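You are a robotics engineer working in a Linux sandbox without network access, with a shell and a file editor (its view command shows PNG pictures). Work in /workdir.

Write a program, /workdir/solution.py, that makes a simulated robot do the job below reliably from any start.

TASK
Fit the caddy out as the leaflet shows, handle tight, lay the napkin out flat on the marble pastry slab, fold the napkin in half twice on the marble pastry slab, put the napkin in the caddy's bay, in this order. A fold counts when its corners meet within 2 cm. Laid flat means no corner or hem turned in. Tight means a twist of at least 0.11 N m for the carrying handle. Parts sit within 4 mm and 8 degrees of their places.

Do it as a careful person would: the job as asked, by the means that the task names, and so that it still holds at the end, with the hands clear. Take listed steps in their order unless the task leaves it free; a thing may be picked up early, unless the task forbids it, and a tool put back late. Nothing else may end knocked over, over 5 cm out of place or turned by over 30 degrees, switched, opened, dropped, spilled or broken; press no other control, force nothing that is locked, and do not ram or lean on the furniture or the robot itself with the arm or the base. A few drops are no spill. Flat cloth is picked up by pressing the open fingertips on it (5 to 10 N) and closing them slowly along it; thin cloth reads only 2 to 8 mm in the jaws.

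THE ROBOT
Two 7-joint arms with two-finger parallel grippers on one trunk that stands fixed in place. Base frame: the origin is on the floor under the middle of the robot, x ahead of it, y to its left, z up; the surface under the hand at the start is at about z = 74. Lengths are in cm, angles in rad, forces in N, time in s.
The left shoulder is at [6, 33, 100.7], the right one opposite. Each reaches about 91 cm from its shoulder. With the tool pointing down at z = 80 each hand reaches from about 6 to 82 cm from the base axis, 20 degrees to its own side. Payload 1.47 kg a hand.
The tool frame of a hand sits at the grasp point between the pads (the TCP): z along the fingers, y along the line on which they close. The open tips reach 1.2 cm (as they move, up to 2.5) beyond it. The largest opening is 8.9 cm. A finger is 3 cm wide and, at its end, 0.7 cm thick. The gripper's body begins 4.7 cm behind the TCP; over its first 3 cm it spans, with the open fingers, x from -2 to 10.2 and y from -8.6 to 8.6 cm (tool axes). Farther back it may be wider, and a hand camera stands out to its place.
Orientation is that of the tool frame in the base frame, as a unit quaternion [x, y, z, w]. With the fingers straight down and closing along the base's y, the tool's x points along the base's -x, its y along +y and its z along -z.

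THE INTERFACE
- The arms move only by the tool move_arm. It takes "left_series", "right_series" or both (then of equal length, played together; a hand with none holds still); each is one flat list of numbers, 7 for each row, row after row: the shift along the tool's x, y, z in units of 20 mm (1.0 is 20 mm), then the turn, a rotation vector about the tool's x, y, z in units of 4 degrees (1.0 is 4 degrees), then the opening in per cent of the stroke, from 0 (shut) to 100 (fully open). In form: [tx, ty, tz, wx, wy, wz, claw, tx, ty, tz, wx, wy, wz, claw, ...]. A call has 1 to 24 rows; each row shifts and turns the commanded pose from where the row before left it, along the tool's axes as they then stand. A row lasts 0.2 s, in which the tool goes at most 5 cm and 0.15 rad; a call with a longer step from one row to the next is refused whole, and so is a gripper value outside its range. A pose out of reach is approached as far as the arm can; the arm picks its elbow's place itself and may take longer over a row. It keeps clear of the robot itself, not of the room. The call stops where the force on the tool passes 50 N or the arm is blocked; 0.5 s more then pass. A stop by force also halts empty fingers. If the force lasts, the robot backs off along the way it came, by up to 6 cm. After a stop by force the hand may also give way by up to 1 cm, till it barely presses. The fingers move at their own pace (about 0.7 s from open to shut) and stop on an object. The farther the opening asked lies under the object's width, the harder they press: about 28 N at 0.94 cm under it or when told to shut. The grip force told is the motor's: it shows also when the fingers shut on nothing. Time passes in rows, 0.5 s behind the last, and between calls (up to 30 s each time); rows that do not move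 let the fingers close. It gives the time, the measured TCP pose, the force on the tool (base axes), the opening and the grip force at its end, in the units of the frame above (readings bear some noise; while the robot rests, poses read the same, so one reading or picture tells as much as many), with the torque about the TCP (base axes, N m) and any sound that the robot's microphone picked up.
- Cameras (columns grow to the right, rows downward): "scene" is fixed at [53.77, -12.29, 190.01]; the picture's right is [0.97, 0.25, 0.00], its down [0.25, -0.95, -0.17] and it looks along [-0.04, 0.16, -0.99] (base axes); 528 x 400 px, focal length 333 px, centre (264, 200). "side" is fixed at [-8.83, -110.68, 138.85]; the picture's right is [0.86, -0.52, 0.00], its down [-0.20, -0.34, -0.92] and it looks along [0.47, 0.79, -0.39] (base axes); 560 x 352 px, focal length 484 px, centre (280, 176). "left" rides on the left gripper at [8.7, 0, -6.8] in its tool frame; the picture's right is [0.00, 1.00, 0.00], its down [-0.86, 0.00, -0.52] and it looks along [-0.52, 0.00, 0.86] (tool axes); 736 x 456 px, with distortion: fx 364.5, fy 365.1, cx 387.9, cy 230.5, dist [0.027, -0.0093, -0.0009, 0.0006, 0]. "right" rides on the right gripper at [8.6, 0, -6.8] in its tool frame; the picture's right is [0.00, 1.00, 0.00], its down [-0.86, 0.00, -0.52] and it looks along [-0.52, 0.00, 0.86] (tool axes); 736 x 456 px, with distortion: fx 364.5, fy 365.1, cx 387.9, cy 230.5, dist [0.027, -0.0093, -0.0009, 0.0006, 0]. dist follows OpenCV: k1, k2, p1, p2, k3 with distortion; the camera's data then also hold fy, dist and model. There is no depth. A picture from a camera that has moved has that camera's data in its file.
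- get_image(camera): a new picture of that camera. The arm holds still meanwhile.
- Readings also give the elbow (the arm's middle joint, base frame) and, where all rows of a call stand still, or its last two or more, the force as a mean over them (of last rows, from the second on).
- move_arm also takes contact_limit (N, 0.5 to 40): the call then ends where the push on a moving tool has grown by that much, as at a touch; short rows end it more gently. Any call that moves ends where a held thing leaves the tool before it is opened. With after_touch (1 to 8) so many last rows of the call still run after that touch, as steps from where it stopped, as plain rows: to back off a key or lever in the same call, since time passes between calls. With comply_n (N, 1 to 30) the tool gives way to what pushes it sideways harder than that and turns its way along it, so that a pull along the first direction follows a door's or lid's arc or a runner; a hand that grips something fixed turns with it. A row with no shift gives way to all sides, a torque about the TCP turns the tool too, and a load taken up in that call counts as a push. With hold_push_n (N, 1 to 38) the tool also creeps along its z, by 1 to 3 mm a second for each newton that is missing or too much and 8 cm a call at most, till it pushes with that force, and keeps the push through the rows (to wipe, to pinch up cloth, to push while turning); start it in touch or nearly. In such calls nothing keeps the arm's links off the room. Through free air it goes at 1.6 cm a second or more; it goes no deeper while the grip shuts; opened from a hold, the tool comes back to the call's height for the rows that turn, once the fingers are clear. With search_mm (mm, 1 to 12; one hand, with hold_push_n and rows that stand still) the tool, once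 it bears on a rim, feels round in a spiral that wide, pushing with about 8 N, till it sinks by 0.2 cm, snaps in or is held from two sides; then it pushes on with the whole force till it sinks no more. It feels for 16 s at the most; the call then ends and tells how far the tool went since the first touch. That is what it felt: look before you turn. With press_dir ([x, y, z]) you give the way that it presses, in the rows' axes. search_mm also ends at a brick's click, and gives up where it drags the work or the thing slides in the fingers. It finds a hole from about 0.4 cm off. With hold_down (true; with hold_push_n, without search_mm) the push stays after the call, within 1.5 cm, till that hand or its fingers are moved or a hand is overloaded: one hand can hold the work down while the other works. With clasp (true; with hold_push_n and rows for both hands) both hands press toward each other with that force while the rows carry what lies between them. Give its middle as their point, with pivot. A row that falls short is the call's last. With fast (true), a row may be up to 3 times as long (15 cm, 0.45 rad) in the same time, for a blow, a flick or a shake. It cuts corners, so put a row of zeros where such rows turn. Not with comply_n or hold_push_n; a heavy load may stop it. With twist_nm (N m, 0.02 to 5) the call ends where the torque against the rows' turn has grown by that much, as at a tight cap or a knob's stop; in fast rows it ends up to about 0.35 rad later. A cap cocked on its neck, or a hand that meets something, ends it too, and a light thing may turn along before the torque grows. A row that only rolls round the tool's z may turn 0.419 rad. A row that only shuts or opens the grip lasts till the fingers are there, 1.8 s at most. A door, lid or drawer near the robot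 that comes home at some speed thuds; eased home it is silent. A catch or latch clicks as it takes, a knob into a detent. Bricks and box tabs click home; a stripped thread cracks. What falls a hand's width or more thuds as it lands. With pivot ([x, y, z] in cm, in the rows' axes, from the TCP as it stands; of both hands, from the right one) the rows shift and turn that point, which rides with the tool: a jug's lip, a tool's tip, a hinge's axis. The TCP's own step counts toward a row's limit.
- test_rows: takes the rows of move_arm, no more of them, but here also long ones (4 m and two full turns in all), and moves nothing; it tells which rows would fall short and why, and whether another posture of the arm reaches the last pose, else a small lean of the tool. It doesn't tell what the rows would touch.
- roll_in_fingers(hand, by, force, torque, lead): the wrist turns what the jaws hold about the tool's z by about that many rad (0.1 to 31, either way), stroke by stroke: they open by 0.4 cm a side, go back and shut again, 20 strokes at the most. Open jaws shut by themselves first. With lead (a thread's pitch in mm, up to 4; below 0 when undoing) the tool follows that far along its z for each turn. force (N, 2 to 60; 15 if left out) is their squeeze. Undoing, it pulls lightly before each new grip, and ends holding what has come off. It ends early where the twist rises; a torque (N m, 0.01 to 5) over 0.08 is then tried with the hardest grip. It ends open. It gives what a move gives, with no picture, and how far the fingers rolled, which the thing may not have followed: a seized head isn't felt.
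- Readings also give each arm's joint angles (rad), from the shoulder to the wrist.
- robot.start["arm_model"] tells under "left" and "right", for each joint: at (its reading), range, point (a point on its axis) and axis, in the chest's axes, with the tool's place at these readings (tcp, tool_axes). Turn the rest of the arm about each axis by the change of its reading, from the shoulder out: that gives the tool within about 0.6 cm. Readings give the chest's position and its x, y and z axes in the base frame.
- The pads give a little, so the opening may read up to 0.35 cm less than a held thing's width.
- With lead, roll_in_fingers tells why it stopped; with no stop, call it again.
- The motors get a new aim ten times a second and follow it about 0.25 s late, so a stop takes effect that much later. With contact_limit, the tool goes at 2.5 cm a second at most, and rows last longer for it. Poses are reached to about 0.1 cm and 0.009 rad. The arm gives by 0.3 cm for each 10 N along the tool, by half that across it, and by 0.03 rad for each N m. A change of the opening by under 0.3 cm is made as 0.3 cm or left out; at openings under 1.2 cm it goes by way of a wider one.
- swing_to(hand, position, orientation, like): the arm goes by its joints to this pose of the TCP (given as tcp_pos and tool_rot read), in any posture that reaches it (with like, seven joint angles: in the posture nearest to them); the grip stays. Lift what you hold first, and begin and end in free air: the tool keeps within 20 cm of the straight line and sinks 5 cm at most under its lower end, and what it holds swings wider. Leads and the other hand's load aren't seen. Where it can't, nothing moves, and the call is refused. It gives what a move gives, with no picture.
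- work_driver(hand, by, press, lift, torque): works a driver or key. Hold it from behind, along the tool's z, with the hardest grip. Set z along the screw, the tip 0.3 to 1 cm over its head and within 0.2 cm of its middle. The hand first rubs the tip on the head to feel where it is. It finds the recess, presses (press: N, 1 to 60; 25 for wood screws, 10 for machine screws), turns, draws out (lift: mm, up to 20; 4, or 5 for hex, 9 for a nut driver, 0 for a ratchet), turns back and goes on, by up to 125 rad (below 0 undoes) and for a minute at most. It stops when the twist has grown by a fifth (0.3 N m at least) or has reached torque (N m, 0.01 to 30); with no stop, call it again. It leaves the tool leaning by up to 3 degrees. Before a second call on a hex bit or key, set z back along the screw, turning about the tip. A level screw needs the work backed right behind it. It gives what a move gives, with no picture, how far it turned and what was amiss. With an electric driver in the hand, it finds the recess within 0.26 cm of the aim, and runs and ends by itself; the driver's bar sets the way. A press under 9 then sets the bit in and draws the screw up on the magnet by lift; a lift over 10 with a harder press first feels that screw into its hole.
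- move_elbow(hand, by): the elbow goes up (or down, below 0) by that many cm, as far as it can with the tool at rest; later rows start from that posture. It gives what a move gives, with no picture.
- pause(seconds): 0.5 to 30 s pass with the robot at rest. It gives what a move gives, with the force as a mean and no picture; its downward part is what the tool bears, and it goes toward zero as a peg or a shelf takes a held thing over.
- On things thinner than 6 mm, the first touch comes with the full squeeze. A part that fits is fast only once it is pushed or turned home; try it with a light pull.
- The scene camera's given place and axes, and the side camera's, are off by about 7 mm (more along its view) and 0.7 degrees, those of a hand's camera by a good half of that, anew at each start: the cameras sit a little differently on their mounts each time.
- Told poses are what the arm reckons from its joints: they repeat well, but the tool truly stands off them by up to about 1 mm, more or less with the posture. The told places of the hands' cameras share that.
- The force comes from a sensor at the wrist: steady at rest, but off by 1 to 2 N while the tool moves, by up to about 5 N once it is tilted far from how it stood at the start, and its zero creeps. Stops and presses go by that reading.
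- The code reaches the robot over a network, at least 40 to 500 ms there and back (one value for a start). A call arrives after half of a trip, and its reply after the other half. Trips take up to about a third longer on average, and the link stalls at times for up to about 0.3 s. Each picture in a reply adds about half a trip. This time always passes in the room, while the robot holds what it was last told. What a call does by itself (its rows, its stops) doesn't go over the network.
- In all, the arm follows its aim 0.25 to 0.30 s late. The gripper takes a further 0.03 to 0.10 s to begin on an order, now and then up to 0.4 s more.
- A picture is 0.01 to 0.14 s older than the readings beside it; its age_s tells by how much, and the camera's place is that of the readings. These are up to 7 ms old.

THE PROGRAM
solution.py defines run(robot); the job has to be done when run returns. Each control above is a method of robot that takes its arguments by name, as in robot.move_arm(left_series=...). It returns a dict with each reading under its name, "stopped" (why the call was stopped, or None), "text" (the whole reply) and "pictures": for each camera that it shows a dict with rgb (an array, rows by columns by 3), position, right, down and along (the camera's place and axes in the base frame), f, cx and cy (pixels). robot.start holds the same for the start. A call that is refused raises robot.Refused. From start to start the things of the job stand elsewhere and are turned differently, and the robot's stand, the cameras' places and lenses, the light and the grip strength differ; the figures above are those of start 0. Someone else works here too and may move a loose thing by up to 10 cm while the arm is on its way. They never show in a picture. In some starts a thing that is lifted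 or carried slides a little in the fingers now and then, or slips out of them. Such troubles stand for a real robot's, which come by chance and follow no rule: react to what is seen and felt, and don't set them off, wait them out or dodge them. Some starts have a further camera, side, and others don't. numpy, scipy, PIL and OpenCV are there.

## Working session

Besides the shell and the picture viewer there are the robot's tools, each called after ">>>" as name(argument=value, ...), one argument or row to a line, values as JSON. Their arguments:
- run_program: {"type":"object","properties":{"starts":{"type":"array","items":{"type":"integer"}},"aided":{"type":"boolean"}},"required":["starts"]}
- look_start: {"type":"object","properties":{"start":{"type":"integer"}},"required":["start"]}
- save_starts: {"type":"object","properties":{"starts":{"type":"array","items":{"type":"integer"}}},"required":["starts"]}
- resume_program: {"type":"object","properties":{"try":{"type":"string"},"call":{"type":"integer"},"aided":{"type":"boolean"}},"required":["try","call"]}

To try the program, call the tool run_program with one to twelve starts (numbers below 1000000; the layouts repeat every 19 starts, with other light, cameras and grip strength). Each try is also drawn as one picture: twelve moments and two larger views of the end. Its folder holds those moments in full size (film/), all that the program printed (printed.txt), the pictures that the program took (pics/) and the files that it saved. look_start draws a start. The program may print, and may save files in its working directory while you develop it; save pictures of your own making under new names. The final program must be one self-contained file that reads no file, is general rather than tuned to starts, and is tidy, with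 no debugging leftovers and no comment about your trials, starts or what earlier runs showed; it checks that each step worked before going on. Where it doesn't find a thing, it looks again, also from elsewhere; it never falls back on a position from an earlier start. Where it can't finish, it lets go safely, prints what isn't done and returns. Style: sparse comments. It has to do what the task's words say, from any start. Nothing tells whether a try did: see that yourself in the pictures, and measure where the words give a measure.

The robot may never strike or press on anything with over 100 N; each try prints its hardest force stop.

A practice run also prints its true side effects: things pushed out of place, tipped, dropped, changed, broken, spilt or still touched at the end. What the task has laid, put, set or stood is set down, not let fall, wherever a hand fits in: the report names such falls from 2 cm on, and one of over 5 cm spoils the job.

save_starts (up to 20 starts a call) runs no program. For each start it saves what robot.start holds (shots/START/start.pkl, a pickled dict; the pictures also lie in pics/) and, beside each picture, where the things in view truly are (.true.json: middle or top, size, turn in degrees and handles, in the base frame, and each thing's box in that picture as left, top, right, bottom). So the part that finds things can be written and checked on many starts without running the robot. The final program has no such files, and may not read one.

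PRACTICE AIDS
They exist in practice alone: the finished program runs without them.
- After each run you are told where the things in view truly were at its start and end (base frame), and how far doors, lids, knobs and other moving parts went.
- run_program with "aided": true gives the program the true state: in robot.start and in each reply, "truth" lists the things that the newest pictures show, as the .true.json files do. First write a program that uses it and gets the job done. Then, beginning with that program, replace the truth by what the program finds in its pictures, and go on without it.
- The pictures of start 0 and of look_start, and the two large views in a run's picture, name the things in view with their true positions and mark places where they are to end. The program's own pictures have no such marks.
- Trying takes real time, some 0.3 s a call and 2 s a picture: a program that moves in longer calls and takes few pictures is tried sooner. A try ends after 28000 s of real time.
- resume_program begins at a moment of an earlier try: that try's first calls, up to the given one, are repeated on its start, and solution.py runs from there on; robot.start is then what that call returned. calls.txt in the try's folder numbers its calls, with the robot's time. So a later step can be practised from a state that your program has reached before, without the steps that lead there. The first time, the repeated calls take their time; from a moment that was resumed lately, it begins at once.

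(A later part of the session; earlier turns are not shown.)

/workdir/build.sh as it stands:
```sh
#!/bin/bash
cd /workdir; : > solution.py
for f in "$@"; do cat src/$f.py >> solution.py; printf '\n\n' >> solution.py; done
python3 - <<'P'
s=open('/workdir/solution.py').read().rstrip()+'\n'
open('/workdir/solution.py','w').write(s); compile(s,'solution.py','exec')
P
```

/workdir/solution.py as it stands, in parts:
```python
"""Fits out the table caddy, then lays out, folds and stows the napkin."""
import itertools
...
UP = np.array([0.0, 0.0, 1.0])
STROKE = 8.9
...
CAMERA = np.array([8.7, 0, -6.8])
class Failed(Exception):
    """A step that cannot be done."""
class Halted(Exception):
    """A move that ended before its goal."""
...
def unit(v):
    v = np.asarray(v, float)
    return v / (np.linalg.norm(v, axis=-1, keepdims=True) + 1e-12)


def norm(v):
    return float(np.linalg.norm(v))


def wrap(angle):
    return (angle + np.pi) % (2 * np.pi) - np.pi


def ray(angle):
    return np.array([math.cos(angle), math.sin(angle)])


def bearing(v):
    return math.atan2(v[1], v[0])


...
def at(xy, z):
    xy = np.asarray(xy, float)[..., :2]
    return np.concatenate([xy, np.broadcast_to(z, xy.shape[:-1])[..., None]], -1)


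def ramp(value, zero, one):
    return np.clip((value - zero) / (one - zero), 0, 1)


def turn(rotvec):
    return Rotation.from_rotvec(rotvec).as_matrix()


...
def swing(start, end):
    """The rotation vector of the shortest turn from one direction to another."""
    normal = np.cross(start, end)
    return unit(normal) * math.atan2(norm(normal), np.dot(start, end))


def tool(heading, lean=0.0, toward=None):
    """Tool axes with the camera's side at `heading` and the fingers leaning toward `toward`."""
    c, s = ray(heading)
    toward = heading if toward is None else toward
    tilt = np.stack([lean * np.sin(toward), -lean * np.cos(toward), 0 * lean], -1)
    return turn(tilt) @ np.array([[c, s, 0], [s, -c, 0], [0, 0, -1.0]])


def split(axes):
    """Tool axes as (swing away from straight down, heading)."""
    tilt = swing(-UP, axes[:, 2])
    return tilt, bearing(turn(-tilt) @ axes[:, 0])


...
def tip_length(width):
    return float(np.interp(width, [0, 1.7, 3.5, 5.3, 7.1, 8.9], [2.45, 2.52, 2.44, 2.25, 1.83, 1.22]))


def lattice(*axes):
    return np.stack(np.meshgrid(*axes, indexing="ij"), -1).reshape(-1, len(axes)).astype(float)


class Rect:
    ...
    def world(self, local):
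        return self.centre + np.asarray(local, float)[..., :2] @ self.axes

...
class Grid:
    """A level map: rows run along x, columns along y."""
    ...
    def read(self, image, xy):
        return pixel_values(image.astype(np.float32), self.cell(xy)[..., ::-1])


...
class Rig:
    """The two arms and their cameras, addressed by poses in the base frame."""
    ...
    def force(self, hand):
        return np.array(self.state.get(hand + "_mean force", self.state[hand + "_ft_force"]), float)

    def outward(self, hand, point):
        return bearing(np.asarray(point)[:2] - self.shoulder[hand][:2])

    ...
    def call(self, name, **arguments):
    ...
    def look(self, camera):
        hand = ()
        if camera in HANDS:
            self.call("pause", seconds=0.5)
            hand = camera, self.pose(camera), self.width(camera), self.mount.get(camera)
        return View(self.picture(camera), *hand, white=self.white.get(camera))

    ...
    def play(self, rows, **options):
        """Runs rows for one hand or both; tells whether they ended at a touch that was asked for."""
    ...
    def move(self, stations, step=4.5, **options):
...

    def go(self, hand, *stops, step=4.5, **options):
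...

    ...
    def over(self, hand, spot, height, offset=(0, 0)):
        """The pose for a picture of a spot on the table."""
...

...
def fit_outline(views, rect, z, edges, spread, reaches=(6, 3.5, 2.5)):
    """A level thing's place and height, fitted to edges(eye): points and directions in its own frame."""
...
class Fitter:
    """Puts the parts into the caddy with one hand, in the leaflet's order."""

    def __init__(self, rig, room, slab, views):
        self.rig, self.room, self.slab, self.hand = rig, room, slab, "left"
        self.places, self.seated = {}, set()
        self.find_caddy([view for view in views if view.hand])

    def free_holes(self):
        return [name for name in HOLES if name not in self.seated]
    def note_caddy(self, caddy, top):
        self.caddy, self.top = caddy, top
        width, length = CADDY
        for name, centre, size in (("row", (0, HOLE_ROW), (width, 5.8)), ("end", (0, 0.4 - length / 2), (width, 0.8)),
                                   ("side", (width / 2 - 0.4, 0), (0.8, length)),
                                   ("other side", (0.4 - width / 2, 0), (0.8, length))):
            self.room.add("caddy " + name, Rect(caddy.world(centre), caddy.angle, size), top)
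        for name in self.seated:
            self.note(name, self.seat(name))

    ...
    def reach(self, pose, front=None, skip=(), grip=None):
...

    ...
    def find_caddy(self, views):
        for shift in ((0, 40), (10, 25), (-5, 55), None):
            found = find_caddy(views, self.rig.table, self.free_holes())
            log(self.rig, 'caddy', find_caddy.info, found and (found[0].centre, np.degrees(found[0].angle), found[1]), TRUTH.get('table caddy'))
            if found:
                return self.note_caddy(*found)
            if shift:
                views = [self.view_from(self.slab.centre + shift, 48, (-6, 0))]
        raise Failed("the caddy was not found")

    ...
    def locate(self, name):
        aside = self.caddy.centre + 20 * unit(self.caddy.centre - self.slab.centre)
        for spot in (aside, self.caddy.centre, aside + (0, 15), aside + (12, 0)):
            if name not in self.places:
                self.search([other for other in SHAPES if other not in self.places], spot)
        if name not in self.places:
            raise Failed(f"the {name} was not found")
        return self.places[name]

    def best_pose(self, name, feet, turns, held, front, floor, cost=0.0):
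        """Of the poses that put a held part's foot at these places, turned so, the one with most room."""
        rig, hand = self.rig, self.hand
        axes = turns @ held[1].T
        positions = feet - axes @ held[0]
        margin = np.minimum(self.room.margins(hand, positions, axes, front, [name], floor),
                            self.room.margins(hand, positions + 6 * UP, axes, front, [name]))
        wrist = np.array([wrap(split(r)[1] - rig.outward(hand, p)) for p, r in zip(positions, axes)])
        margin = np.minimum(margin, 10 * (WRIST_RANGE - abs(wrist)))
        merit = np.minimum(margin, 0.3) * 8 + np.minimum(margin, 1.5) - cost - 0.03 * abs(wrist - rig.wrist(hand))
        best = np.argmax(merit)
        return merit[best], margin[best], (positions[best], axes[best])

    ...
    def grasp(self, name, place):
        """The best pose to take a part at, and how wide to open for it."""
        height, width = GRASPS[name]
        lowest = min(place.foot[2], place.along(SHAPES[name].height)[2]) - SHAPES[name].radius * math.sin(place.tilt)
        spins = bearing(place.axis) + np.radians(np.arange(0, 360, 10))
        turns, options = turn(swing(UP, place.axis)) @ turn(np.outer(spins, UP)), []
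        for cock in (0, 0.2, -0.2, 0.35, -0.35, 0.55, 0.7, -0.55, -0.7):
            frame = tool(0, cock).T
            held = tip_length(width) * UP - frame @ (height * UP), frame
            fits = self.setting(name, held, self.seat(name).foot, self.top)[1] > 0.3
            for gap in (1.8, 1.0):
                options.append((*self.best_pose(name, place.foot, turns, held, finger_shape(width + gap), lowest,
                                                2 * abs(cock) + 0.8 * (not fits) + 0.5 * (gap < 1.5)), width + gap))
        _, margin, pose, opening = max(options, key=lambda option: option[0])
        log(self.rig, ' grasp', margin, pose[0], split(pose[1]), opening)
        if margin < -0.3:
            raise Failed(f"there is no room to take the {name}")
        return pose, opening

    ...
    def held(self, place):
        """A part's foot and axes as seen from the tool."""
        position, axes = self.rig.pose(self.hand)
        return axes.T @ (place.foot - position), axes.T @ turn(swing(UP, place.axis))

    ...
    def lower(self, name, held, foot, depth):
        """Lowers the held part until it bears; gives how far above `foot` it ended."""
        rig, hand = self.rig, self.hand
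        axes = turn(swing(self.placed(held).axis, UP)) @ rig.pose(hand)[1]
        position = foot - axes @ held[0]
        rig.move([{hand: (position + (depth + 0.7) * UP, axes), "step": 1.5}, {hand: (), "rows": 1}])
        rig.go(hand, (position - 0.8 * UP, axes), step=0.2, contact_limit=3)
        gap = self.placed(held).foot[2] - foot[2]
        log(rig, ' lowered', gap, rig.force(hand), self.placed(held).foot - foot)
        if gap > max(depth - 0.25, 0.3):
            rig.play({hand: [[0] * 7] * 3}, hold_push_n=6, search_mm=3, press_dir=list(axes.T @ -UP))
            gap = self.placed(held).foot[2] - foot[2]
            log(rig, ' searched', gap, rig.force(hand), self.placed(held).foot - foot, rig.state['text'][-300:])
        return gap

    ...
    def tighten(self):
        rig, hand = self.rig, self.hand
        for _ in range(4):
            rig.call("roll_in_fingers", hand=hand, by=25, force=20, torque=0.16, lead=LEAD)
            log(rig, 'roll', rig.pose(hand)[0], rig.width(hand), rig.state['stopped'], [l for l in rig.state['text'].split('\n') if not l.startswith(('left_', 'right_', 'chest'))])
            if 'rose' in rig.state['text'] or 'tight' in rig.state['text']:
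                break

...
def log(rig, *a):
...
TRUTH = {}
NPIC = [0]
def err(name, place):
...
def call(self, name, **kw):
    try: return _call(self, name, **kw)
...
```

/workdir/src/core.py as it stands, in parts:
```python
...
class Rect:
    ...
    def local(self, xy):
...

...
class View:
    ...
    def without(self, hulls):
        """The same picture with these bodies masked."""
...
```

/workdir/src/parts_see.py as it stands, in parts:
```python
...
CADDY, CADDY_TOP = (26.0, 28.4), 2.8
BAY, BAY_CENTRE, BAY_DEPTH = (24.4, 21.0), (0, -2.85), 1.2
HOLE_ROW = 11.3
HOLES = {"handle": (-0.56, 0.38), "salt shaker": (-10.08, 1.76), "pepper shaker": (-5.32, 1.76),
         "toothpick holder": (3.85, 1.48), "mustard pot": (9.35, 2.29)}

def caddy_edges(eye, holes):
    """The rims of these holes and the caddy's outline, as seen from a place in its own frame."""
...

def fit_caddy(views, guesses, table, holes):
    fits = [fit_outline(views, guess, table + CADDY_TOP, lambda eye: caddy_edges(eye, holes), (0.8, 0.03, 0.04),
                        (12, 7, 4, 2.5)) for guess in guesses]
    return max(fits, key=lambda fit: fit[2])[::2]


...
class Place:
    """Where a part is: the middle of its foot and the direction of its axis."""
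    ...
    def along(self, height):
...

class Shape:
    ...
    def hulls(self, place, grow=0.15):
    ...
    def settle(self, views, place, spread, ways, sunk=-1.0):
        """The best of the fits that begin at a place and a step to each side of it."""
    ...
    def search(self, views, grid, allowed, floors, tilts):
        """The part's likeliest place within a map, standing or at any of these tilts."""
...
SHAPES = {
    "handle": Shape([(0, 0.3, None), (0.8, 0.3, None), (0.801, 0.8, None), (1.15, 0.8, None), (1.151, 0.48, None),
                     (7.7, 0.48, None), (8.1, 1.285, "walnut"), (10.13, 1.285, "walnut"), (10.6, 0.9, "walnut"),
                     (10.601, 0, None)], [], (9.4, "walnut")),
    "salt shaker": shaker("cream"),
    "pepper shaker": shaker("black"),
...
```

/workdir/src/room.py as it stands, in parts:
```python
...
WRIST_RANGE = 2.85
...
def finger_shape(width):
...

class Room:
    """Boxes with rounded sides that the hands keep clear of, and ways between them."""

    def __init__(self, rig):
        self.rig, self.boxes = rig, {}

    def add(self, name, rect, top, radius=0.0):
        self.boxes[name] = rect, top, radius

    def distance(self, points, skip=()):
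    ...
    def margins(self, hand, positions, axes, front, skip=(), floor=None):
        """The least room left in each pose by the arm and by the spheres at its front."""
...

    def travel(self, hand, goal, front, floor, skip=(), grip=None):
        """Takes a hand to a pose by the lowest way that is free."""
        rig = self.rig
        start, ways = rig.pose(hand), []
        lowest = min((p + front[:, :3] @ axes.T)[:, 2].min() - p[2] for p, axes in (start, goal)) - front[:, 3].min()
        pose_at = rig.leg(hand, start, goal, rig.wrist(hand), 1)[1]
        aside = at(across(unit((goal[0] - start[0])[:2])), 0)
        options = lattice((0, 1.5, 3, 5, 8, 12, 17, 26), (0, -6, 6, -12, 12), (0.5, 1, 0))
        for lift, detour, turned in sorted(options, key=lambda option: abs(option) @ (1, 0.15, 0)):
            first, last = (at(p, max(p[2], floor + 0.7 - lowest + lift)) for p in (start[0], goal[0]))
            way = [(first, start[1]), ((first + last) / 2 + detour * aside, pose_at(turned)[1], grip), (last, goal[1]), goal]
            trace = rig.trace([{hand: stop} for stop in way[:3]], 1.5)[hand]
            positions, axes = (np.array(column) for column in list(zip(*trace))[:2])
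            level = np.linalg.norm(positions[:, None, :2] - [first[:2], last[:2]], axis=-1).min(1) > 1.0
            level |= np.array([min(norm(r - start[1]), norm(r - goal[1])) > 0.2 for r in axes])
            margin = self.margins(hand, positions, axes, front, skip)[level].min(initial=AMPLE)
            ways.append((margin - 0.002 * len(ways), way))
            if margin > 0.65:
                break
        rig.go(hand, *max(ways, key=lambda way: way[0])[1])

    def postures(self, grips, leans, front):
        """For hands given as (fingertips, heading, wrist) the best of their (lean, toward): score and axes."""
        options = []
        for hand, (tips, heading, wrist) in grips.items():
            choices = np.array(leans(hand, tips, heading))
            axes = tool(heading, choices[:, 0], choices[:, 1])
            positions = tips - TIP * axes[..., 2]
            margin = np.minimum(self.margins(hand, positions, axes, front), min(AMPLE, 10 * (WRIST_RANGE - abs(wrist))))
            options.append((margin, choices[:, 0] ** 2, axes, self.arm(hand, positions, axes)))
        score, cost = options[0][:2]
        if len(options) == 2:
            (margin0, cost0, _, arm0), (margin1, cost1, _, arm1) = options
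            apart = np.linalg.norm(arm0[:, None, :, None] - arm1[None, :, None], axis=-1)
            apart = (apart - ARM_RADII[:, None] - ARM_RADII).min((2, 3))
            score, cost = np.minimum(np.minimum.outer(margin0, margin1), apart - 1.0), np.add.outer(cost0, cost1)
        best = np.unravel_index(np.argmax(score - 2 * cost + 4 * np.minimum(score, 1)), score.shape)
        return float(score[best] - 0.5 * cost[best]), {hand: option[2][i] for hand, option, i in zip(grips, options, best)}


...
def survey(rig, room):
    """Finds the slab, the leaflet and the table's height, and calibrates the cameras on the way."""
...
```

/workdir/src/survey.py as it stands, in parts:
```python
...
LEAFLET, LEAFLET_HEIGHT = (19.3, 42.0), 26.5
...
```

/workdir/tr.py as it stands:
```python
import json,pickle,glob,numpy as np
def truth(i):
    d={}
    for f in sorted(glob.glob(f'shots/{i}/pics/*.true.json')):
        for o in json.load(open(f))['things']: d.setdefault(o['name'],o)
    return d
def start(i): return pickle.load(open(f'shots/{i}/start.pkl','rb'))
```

```bash
cd /workdir && python3 - <<'E'
s=open('src/parts_see.py').read()
s=s.replace('''def fit_caddy(views, guesses, table, holes):
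    fits = [fit_outline(views, guess, table + CADDY_TOP, lambda eye: caddy_edges(eye, holes), (0.8, 0.03, 0.04),
                        (12, 7, 4, 2.5)) for guess in guesses]''','''def fit_caddy(views, guesses, table, holes, leeway=1.0):
    fits = [fit_outline(views, guess, table + CADDY_TOP, lambda eye: caddy_edges(eye, holes),
                        (leeway, 0.04 * leeway, 0.04), (12, 7, 4, 2.5)) for guess in guesses]''')
open('src/parts_see.py','w').write(s)
s=open('src/room.py').read()
s=s.replace('''    def travel(self, hand, goal, front, floor, skip=(), grip=None):
        """Takes a hand to a pose by the lowest way that is free."""''','''    def travel(self, hand, goal, front, floor, skip=(), grip=None, wanted=2.0):
        """Takes a hand to a pose by the lowest way that leaves the wanted room."""''')
s=s.replace("            if margin > 0.65:\n","            if margin > wanted:\n")
s=s.replace('''class Room:''','''SOLID_HAND = np.concatenate([finger_shape(width) for width in (STROKE, 6, 3, 0)])


class Room:''')
s=s.replace('''    def postures(self, grips''','''    def reach(self, hand, goal, grip=None):
        self.travel(hand, goal, SOLID_HAND, self.rig.table + 9, grip=grip)

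    def view(self, hand, spot, height, offset):
        self.reach(hand, self.rig.over(hand, spot, height, offset), 100)
        return self.rig.look(hand)

    def postures(self, grips''')
open('src/room.py','w').write(s)
E
cat > src/parts_do.py <<'E'
# ---------------------------------------------------------------- fitting the caddy out

# For each part: how far above its foot the fingertips end, and its width there.
GRASPS = {"handle": (8.0, 2.6), "salt shaker": (3.0, 3.4), "pepper shaker": (3.0, 3.4),
          "toothpick holder": (2.7, 2.8), "mustard pot": (1.9, 4.4), "lid": (1.3, 1.4)}
DEPTHS = dict.fromkeys(HOLES, 1.2) | {"handle": 0.8, "lid": 0.63}
# How far above its seat a part may stand and still be in its hole.
ENTERED = dict.fromkeys(HOLES, 0.7) | {"handle": 0.62, "lid": 0.35}
# Heights over the table of the table, the board, the bay's floor, the caddy's top, and of the handle in its block.
LEVELS, BLOCK = np.array([0.0, 1.0, CADDY_TOP - BAY_DEPTH, CADDY_TOP]), 1.8
LEVEL = np.eye(3)[:2]
HOVER = 3.2
TWIST, PITCH_MM = 0.16, 1.0


def percent(width):
    return min(100 * width / STROKE, 100)


class Fitter:
    """Puts the parts into the caddy with one hand, in the leaflet's order."""

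    def __init__(self, rig, room, slab, views):
        self.rig, self.room, self.slab, self.hand = rig, room, slab, "left"
        self.top, self.caddy = rig.table + CADDY_TOP, None
        self.places, self.hints, self.seated = {}, {}, set()
        self.load, self.tight = None, False
        self.find_caddy([view for view in views if view.hand])

    def free_holes(self):
        return [name for name in HOLES if name not in self.seated]

    def seat(self, name):
        if name == "lid":
            return Place(self.seat("mustard pot").along(SHAPES["mustard pot"].height - DEPTHS[name]))
        return Place(at(self.caddy.world((HOLES[name][0], HOLE_ROW)), self.top - DEPTHS[name]))

    def in_seat(self, name, place):
        offset = place.foot - self.seat(name).foot
        return place.shown and norm(offset[:2]) < 0.4 and abs(offset[2]) < 0.3 and place.tilt < 0.1

    def note_caddy(self, caddy):
        self.caddy = caddy
        width, length = CADDY
        for name, centre, size in (("row", (0, HOLE_ROW), (width, 5.8)), ("end", (0, 0.4 - length / 2), (width, 0.8)),
                                   ("side", (width / 2 - 0.4, 0), (0.8, length)),
                                   ("other side", (0.4 - width / 2, 0), (0.8, length))):
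            self.room.add("caddy " + name, Rect(caddy.world(centre), caddy.angle, size), self.top)
        for name in self.seated:
            self.note(name, self.seat(name))

    def shift_caddy(self, shift):
        self.note_caddy(Rect(self.caddy.centre + shift[:2], self.caddy.angle, CADDY))

    def note(self, name, place):
        shape, self.places[name] = SHAPES[name], place
        middle, lean = place.along(shape.height / 2), math.sin(place.tilt)
        self.room.add(name, Rect(middle, bearing(place.axis), (shape.height * lean, 0)),
                      max(place.along(shape.height)[2], place.foot[2]) + shape.radius * lean, shape.radius)

    def note_found(self, name, place):
        """Notes a loose part; an upright one stands on a surface of known height."""
        levels = self.rig.table + (np.array([BLOCK]) if name == "handle" else LEVELS)
        level = levels[np.argmin(abs(levels - place.foot[2]))]
        if place.tilt < 0.1 and abs(level - place.foot[2]) < 0.4:
            place = Place(at(place.along(SHAPES[name].height / 2), level))
            if name == "handle":
                self.room.add("block", Rect(place.foot, 0), level + 0.8, 3.2)
        self.note(name, place)

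    def forget(self, name):
        if name in self.places:
            self.hints[name] = self.places.pop(name).along(SHAPES[name].height / 2)
        self.room.boxes.pop(name, None)
        self.seated.discard(name)

    def masked(self, view, before=None, but=()):
        """A picture without the known parts, or without those that stand before a place."""
        far = np.inf if before is None else norm(before - view.origin)
        return view.without([hull for name, place in self.places.items() for hull in SHAPES[name].hulls(place)
                             if name not in but and norm(place.along(SHAPES[name].height) - view.origin) < far])

    def find_caddy(self, views=()):
        first = self.caddy.centre if self.caddy else self.slab.centre + (0, 40)
        for spot in [None] * bool(views) + [first + shift for shift in ((0, 0), (10, -12), (-5, 15))]:
            if spot is not None:
                views = [self.room.view(self.hand, spot, 46, offset) for offset in ((-6, 0), (6, -12))]
            caddy = find_caddy(views, self.rig.table, self.free_holes(), self.caddy)
            log(self.rig, 'caddy', find_caddy.info, caddy and (caddy.centre, np.degrees(caddy.angle)), TRUTH.get('table caddy'))
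            if caddy:
                return self.note_caddy(caddy)
        raise Failed("the caddy was not found")

    def follow_caddy(self, view, holes):
        """Fits the caddy anew to a close picture; tells whether it is there."""
        views, old = [self.masked(view)], self.caddy
        for steps, least in (((0,), 0.62), ((0, -0.7, 0.7, -1.4, 1.4), 0.5)):
            guesses = [Rect(old.centre + shift, old.angle, CADDY) for shift in lattice(steps, steps)]
            caddy, share = fit_caddy(views, guesses, self.rig.table, holes, 0.35)
            log(self.rig, ' caddy', caddy.centre - old.centre, np.degrees(caddy.angle - old.angle), share)
            if share > least + 0.15 * (norm(caddy.centre - old.centre) > 0.5):
                self.note_caddy(caddy)
                return True
        return False

    def open_ground(self, spot, half, step):
        grid = Grid(spot, half, step, self.rig.table)
        return grid, self.room.distance(grid.points, [name for name in self.room.boxes if "leaflet" not in name]) > 0.5

    def sweep(self, spot):
        """Looks at a wide area from three sides; notes the parts that clearly stand there, and hints of the others."""
        views = [self.room.view(self.hand, spot + (ahead, 0), 46, offset)
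                 for ahead, offset in ((4, (-8, -22)), (7, (5, 0)), (0, (-2, 20)))]
        ground, floors = self.open_ground(spot, 36, 0.5), self.rig.table + np.array([0, 1, 1.7])
        for name in [name for name in SHAPES if name not in self.places]:
            place = SHAPES[name].search(views, *ground, floors, (0,))
            log(self.rig, 'found', NPIC[0], name, place.foot, place.edges, place.score, 'ERR', err(name, place))
            if place.edges > 0.64 and place.score > 0.64:
                self.note_found(name, place)
                continue
            place = SHAPES[name].search(views, *ground, floors, (0, 0.5, np.pi / 2))
            log(self.rig, ' hint', place.foot, place.axis, place.edges, place.score, 'ERR', err(name, place))
            if place.score > 0.3:
                self.hints[name] = place.along(SHAPES[name].height / 2)

    def close_views(self, spot):
        out = self.rig.outward(self.hand, spot)
        return [self.room.view(self.hand, spot, 30, 12 * ray(out + side)) for side in (-1.9, 0, 1.9)]

    def study(self, name):
        """Looks closely at where a part was last seen, for the part in any position."""
        spot = self.hints.pop(name)
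        floors = np.append(self.rig.table + LEVELS, self.seat(name).foot[2])
        place = SHAPES[name].search(self.close_views(spot), *self.open_ground(spot, 14, 0.25), floors, (0, 0.5, np.pi / 2))
        log(self.rig, 'studied', NPIC[0], name, place.foot, place.axis, place.edges, place.score, 'ERR', err(name, place))
        if place.shown and place.score > 0.42:
            self.note_found(name, place)

    def locate(self, name):
        away = unit(self.caddy.centre - self.slab.centre)
        for shift in (None, 20 * away, (0, 0), 38 * away, 20 * away + (16, 0), 20 * away - (16, 0), -30 * away):
            if name not in self.places and shift is not None:
                self.sweep(self.caddy.centre + shift)
            for other in [other for other in SHAPES if other in self.hints]:
                self.study(other)
            if name in self.places:
                return self.places[name]
        raise Failed(f"the {name} was not found")

    def best_pose(self, name, feet, turns, held, front, floor, cost=0.0):
        """Of the poses that put a held part's foot at these places, turned so, the one with most room."""
        rig, hand = self.rig, self.hand
        axes = turns @ held[1].T
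        positions = feet - axes @ held[0]
        margin = np.minimum(self.room.margins(hand, positions, axes, front, [name], floor),
                            self.room.margins(hand, positions + 6 * UP, axes, front, [name]))
        wrist = np.array([wrap(split(r)[1] - rig.outward(hand, p)) for p, r in zip(positions, axes)])
        margin = np.minimum(margin, 10 * (WRIST_RANGE - abs(wrist)))
        merit = np.minimum(margin, 0.3) * 8 + np.minimum(margin, 1.5) - cost - 0.03 * abs(wrist - rig.wrist(hand))
        best = np.argmax(merit)
        return merit[best], margin[best], (positions[best], axes[best])

    def setting(self, name, held, foot, floor):
        """The best pose to set a held part upright at a place, if possible with that place in sight."""
        turns = turn(np.outer(np.radians(np.arange(0, 360, 7.5)), UP))
        eyes = turns @ held[1].T @ (CAMERA - held[0]) + (HOVER + 1) * UP
        sight = self.room.distance(foot + np.linspace(0.3, 0.7, 8)[:, None] * eyes[:, None], [name]).min(1)
        return self.best_pose(name, foot, turns, held, finger_shape(GRASPS[name][1] + 0.9), floor, 0.6 * ramp(sight, 1, 0))

    def grasp(self, name, place):
        """The best pose to take a part at, and how wide to open for it."""
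        height, width = GRASPS[name]
        lowest = min(place.foot[2], place.along(SHAPES[name].height)[2]) - SHAPES[name].radius * math.sin(place.tilt)
        spins = bearing(place.axis) + np.radians(np.arange(0, 360, 10))
        turns, options = turn(swing(UP, place.axis)) @ turn(np.outer(spins, UP)), []
        for cock in (0, 0.2, -0.2, 0.35, -0.35, 0.55, 0.7, -0.55, -0.7):
            frame = tool(0, cock).T
            held = tip_length(width) * UP - frame @ (height * UP), frame
            fits = self.setting(name, held, self.seat(name).foot, self.top)[1] > 0.3
            cost = abs(cock) * (2 + 6 * (name == "handle")) + 0.8 * (not fits)
            for gap in (1.8, 1.0):
                options.append((*self.best_pose(name, place.foot, turns, held, finger_shape(width + gap), lowest,
                                                cost + 0.5 * (gap < 1.5)), width + gap))
        _, margin, pose, opening = max(options, key=lambda option: option[0])
        log(self.rig, ' grasp', margin, pose[0], split(pose[1]), opening)
        if margin < -0.3:
            raise Failed(f"there is no room to take the {name}")
        return pose, opening

    def take(self, name):
        """Grips a part where a last look shows it; gives its place."""
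        rig, hand, shape = self.rig, self.hand, SHAPES[name]
        before = self.places[name]
        (position, axes), opening = self.grasp(name, before)
        back = UP * (shape.height - GRASPS[name][0] + 3.0 if before.tilt < 1 else 6.0)
        self.room.reach(hand, (position + back, axes), percent(opening))
        view = self.masked(rig.look(hand), before.along(shape.height / 2), [name])
        place = shape.settle([view], before, (0.3, 0.15, 0.03) if before.tilt else (0.3, 0.04, 0.002), 0.35 * LEVEL,
                             0.75 if name == "handle" else -1.0)
        log(rig, 'close', NPIC[0], name, place.foot - before.foot, place.axis, place.edges, place.score, 'ERR', err(name, place))
        if not place.shown or norm(place.foot - before.foot) > 0.9:
            raise Halted(f"the {name} is not where it was")
        self.note(name, place)
        change = turn(swing(before.axis, place.axis))
        position, axes = place.foot + change @ (position - before.foot), change @ axes
        rig.go(hand, (position + back - 1.5 * UP, axes))
        if rig.go(hand, (position, axes), step=0.6, contact_limit=4) and rig.pose(hand)[0][2] > position[2] + 0.6:
            raise Halted("the fingers met something")
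        rig.go(hand, (None, None, 0))
        log(rig, ' shut', rig.width(hand), rig.force(hand), rig.pose(hand)[0] - position)
        self.check_hold(name)
        return place

    def holds(self, name):
        return abs(self.rig.width(self.hand) - GRASPS[name][1] + 0.05) < 0.4

    def check_hold(self, name):
        if not self.holds(name):
            raise Halted(f"the {name} is not in the fingers")

    def held(self, place):
        """A part's foot and axes as seen from the tool."""
        position, axes = self.rig.pose(self.hand)
        return axes.T @ (place.foot - position), axes.T @ turn(swing(UP, place.axis))

    def placed(self, held):
        position, axes = self.rig.pose(self.hand)
        return Place(position + axes @ held[0], axes @ held[1][:, 2])

    def carry(self, name, held, pose):
        shape = SHAPES[name]
        load = [(*(held[0] + z * held[1][:, 2]), shape.radius) for z in np.arange(0, shape.height, 1.5)]
        self.room.travel(self.hand, pose, np.concatenate([finger_shape(GRASPS[name][1]), load]), self.top, [name], wanted=0.9)
        self.check_hold(name)

    def inspect(self, name, held):
        """Looks at the held part and at where it goes; gives how it is held."""
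        rig, shape = self.rig, SHAPES[name]
        view, expected = rig.look(self.hand), self.placed(held)
        clear = self.masked(view, expected.along(shape.height / 2), [name])
        place = shape.settle([clear], expected, (0.25, 0.05, 0.004), 0.25 * view.pose[1].T[:1])
        leans = [unit(expected.axis + lean * view.pose[1][:, 0]) for lean in (0, -0.25, 0.25)]
        grip = view.pose[0] + 1.5 * view.pose[1][:, 2]
        slid = max((shape.settle([clear], Place(grip + turn(swing(expected.axis, axis)) @ (expected.foot - grip), axis),
                                 (0.3, 0.4, 0.1), 0.5 * view.pose[1].T[::2]) for axis in leans), key=lambda fit: fit.edges)
        log(rig, 'held', NPIC[0], name, view.pose[1].T @ (place.foot - expected.foot), place.edges, place.score, 'ERR', err(name, place),
            'SLID', view.pose[1].T @ (slid.foot - expected.foot), norm(slid.axis - expected.axis), slid.edges, rig.width(self.hand))
        if slid.edges > place.edges + 0.05 and (abs(slid.foot[2] - expected.foot[2]) > 0.3 or norm(slid.axis - expected.axis) > 0.07):
            place = slid
        if not place.shown:
            raise Halted(f"the {name} lies askew in the fingers")
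        self.note(name, place)
        if name == "lid":
            seat = self.seat("mustard pot")
            pot = SHAPES["mustard pot"].settle([self.masked(view, but=["mustard pot"])], seat, (0.3, 0.04, 0.002),
                                               0.3 * LEVEL, DEPTHS["mustard pot"])
            log(rig, ' pot', pot.foot - seat.foot, pot.edges, 'ERR', err('mustard pot', pot))
            if pot.edges > 0.5:
                self.shift_caddy(pot.foot - seat.foot)
                return self.held(place)
        elif self.follow_caddy(view, self.free_holes()):
            return self.held(place)
        raise Halted("the caddy is not where it was")

    def lower(self, name, held, foot, entered):
        """Lowers the held part upright until it bears; tells whether it came down to within `entered` of `foot`."""
        rig, hand = self.rig, self.hand
        axes = turn(swing(self.placed(held).axis, UP)) @ rig.pose(hand)[1]
        position = foot - axes @ held[0]
        rig.move([{hand: (position + (DEPTHS[name] + 0.7) * UP, axes), "step": 1.5}, {hand: (), "rows": 1}])
        rig.go(hand, (position - 0.8 * UP, axes), step=0.2, contact_limit=3)
        log(rig, ' lowered', self.placed(held).foot - foot, rig.force(hand))
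        for least, rows, options in ((min(entered, 0.3), 7, {}), (entered, 3, {"search_mm": 3})):
            if self.placed(held).foot[2] - foot[2] > least:
                rig.play({hand: [[0] * 7] * rows}, hold_push_n=6, press_dir=list(axes.T @ -UP), **options)
                log(rig, ' pressed', options, self.placed(held).foot - foot, rig.force(hand))
        self.check_hold(name)
        return self.placed(held).foot[2] - foot[2] < entered

    def release(self, name):
        rig, hand = self.rig, self.hand
        self.load = None
        rig.move([{hand: (None, None, percent(max(rig.width(hand), GRASPS[name][1]) + 0.9)), "rows": 3}])
        rig.go(hand, (rig.pose(hand)[0] + (SHAPES[name].height - GRASPS[name][0] + 3.0) * UP,), step=2.5)

    def tighten(self):
        """Screws the handle in, if the fingers are in line with it."""
        rig, rolled, self.load = self.rig, 0.0, None
        for _ in range(3 * (norm(split(rig.pose(self.hand)[1])[0]) < 0.08)):
            stopped = rig.call("roll_in_fingers", hand=self.hand, by=25, force=20, torque=TWIST, lead=PITCH_MM)
            log(rig, 'roll', rig.pose(self.hand)[0], rig.width(self.hand), stopped, rig.state.get("fingers rolled"))
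            rolled += abs(float(rig.state["fingers rolled"]))
            again, self.tight = self.tight, "torque asked for" in (stopped or "")
            if self.tight and (again or rolled > 12):
                return

    def put(self, name, held):
        """Takes the held part to its seat and lets go of it."""
        rig, hand = self.rig, self.hand
        _, margin, pose = self.setting(name, held, self.seat(name).foot, self.top)
        log(rig, ' setting', margin, pose[0], split(pose[1]))
        if margin < 0.1:
            foot = at(self.caddy.world(BAY_CENTRE), self.top - BAY_DEPTH)
            pose = self.setting(name, held, foot, foot[2])[2]
            self.carry(name, held, (pose[0] + HOVER * UP, pose[1]))
            self.lower(name, held, foot, 9.0)
            self.note(name, self.placed(held))
            self.load = None
            raise Halted(f"the {name} needs another grip")
        for _ in range(3):
            self.carry(name, held, (pose[0] + (DEPTHS[name] + HOVER) * UP, pose[1]))
            held = self.inspect(name, held)
            if self.lower(name, held, self.seat(name).foot, ENTERED[name]):
                self.note(name, self.placed(held))
                return self.shift_caddy(self.placed(held).foot - self.seat(name).foot)
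            rig.go(hand, (rig.pose(hand)[0] + HOVER * UP,), step=1.5)
        raise Halted(f"the {name} does not go in")

    def confirm(self, name):
        """Checks with the hand just above it that a part sits in its place."""
        view = self.rig.look(self.hand)
        self.note(name, self.seat(name))
        there = name == "lid" or self.follow_caddy(view, [hole for hole in self.free_holes() if hole != name])
        seat = self.seat(name)
        place = SHAPES[name].settle([self.masked(view, seat.along(SHAPES[name].height / 2), [name, "mustard pot"])],
                                    seat, (0.25, 0.25, 0.02), 0.25 * LEVEL, DEPTHS[name] + 0.02)
        log(self.rig, 'seated', NPIC[0], name, place.foot - seat.foot, place.tilt, place.edges, place.score, 'ERR', err(name, place), 'GOAL', err(name, seat))
        if not (there and self.in_seat(name, place)):
            raise Halted(f"the {name} does not sit in its place")

    def recover(self, name):
        """Sets a part that is still held back where it came from, and gets the hand clear."""
        rig, hand = self.rig, self.hand
        if self.load and self.holds(name):
            held, (position, axes), place = self.load
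            self.carry(name, held, (position + 2.0 * UP, axes))
            rig.go(hand, (position - 0.5 * UP,), step=0.2, contact_limit=3)
            self.note(name, place)
        elif self.load:
            self.note(name, self.placed(self.load[0]))
        self.release(name)
        self.forget(name)
        self.find_caddy()

    def fit(self, name):
        rig, hand = self.rig, self.hand
        place = self.locate(name)
        if name == "handle" and not self.tight:
            entered = place.tilt < 0.1 and norm((place.foot - self.seat(name).foot)[:2]) < 0.5
        else:
            entered = self.in_seat(name, place)
            if entered:
                return
        place = self.take(name)
        if not entered:
            self.load = self.held(place), rig.pose(hand), place
            self.put(name, self.load[0])
        if name == "handle":
            self.tighten()
        self.release(name)
        self.confirm(name)
        if name == "handle" and not self.tight:
            raise Halted("the handle is not tight")

    def fit_out(self):
        for name in SHAPES:
            for tries in itertools.count():
                if name in self.seated:
                    break
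                if tries == 7:
                    raise Failed(f"the {name} could not be put in its place")
                try:
                    self.fit(name)
                    self.seated.add(name)
                    self.note(name, self.seat(name))
                except Halted as halt:
                    log(self.rig, 'HALT', halt)
                    self.recover(name)
E
cat > src/exp5.py <<'E'
def run(robot):
    rig = Rig(robot); room = Room(rig)
    try:
        slab, views = survey(rig, room)
        fitter = Fitter(rig, room, slab, views)
        fitter.fit_out()
        room.view('left', fitter.caddy.centre, 35, (0, 0))
    except Exception:
        log(rig, traceback.format_exc())
E
./build.sh core survey room parts_see parts_do dbg exp5 && python3 -c "import ast;ast.parse(open('solution.py').read())"; python3 -m pyflakes solution.py 2>/dev/null | head
```

```text
(no output)
```

```bash
cd /workdir && python3 - <<'E'
s=open('src/parts_do.py').read()
s=s.replace('''        return place.shown and norm(offset[:2]) < 0.4 and abs(offset[2]) < 0.3 and place.tilt < 0.1
''','''        return norm(offset[:2]) < 0.4 and abs(offset[2]) < (0.7 if name == "handle" else 0.3) and place.tilt < 0.1
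''')
s=s.replace("        if not (there and self.in_seat(name, place)):","        if not (there and place.shown and self.in_seat(name, place)):")
s=s.replace('''        if place.tilt < 0.1 and abs(level - place.foot[2]) < 0.4:''','''        if place.tilt < 0.1 and abs(level - place.foot[2]) < 0.4 and not self.in_seat(name, place):''')
s=s.replace("if before.tilt else (0.3, 0.04, 0.002), 0.35 * LEVEL,\n                             0.75","if before.tilt > 1e-4 else (0.3, 0.04, 0.002),\n                             0.35 * LEVEL, 0.75")
s=s.replace('''        place = self.locate(name)
        if name == "handle" and not self.tight:
            entered = place.tilt < 0.1 and norm((place.foot - self.seat(name).foot)[:2]) < 0.5
        else:
            entered = self.in_seat(name, place)
            if entered:
                return
''','''        entered = self.in_seat(name, self.locate(name))
        if entered and (self.tight or name != "handle"):
            return
''')
open('src/parts_do.py','w').write(s)
E
./build.sh core survey room parts_see parts_do dbg exp5; cat > q8.py <<'E'
from tr import *
from q0 import *
for i in range(19):
    T=truth(i); L=T.get('caddy leaflet'); c=T['table caddy']
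    if not L: print(i,'-'); continue
    lf=Rect(L['centre'],np.radians(L['yaw']+90),LEAFLET); h=Rect(c['centre'],np.radians(c['yaw'])).world((-0.56,11.3)); l=lf.local(h)
    print(i,h.round(0),l.round(1),'room at z=15: %.1f'%(-l[0]-9.65*(1-15/26.5)), 'slab',T['marble pastry slab']['top'][:2],'caddy',c['centre'][:2],c['yaw'])
E
python3 q8.py
```

```text
0 -
1 [34.  7.] [-45.8  -7.4] room at z=15: 41.6 slab [49.5, -24.5] caddy [45.3, 9.7] 100.0
2 [50. 19.] [-23.3  -3.8] room at z=15: 19.1 slab [44.5, -19.5] caddy [38.6, 17.5] -87.0
3 -
4 -
5 -
6 [51. 22.] [-19.5   1.6] room at z=15: 15.3 slab [44.5, -19.5] caddy [39.5, 20.5] -86.0
7 [58. 16.] [-19.9  -6.4] room at z=15: 15.7 slab [49.5, -24.5] caddy [47.2, 14.4] -84.0
8 [60. 15.] [-19.6  -9.7] room at z=15: 15.4 slab [54.5, -24.5] caddy [48.4, 14.5] -90.0
9 [35. 21.] [-34.4  12.5] room at z=15: 30.3 slab [44.5, -24.5] caddy [35.1, 9.3] 0.0
10 -
11 -
12 [52. 25.] [-23.3   1.5] room at z=15: 19.1 slab [44.5, -14.5] caddy [40.6, 22.9] -80.0
13 -
14 [36. 30.] [-31.7   3.7] room at z=15: 27.5 slab [44.5, -14.5] caddy [38.6, 19.2] 13.0
15 [42.  8.] [-39.1 -19.7] room at z=15: 34.9 slab [59.5, -24.5] caddy [53.6, 9.5] 94.0
16 [51. 12.] [-21.4   4.1] room at z=15: 17.2 slab [44.5, -29.5] caddy [40.4, 9.4] -81.0
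17 -
18 -
```

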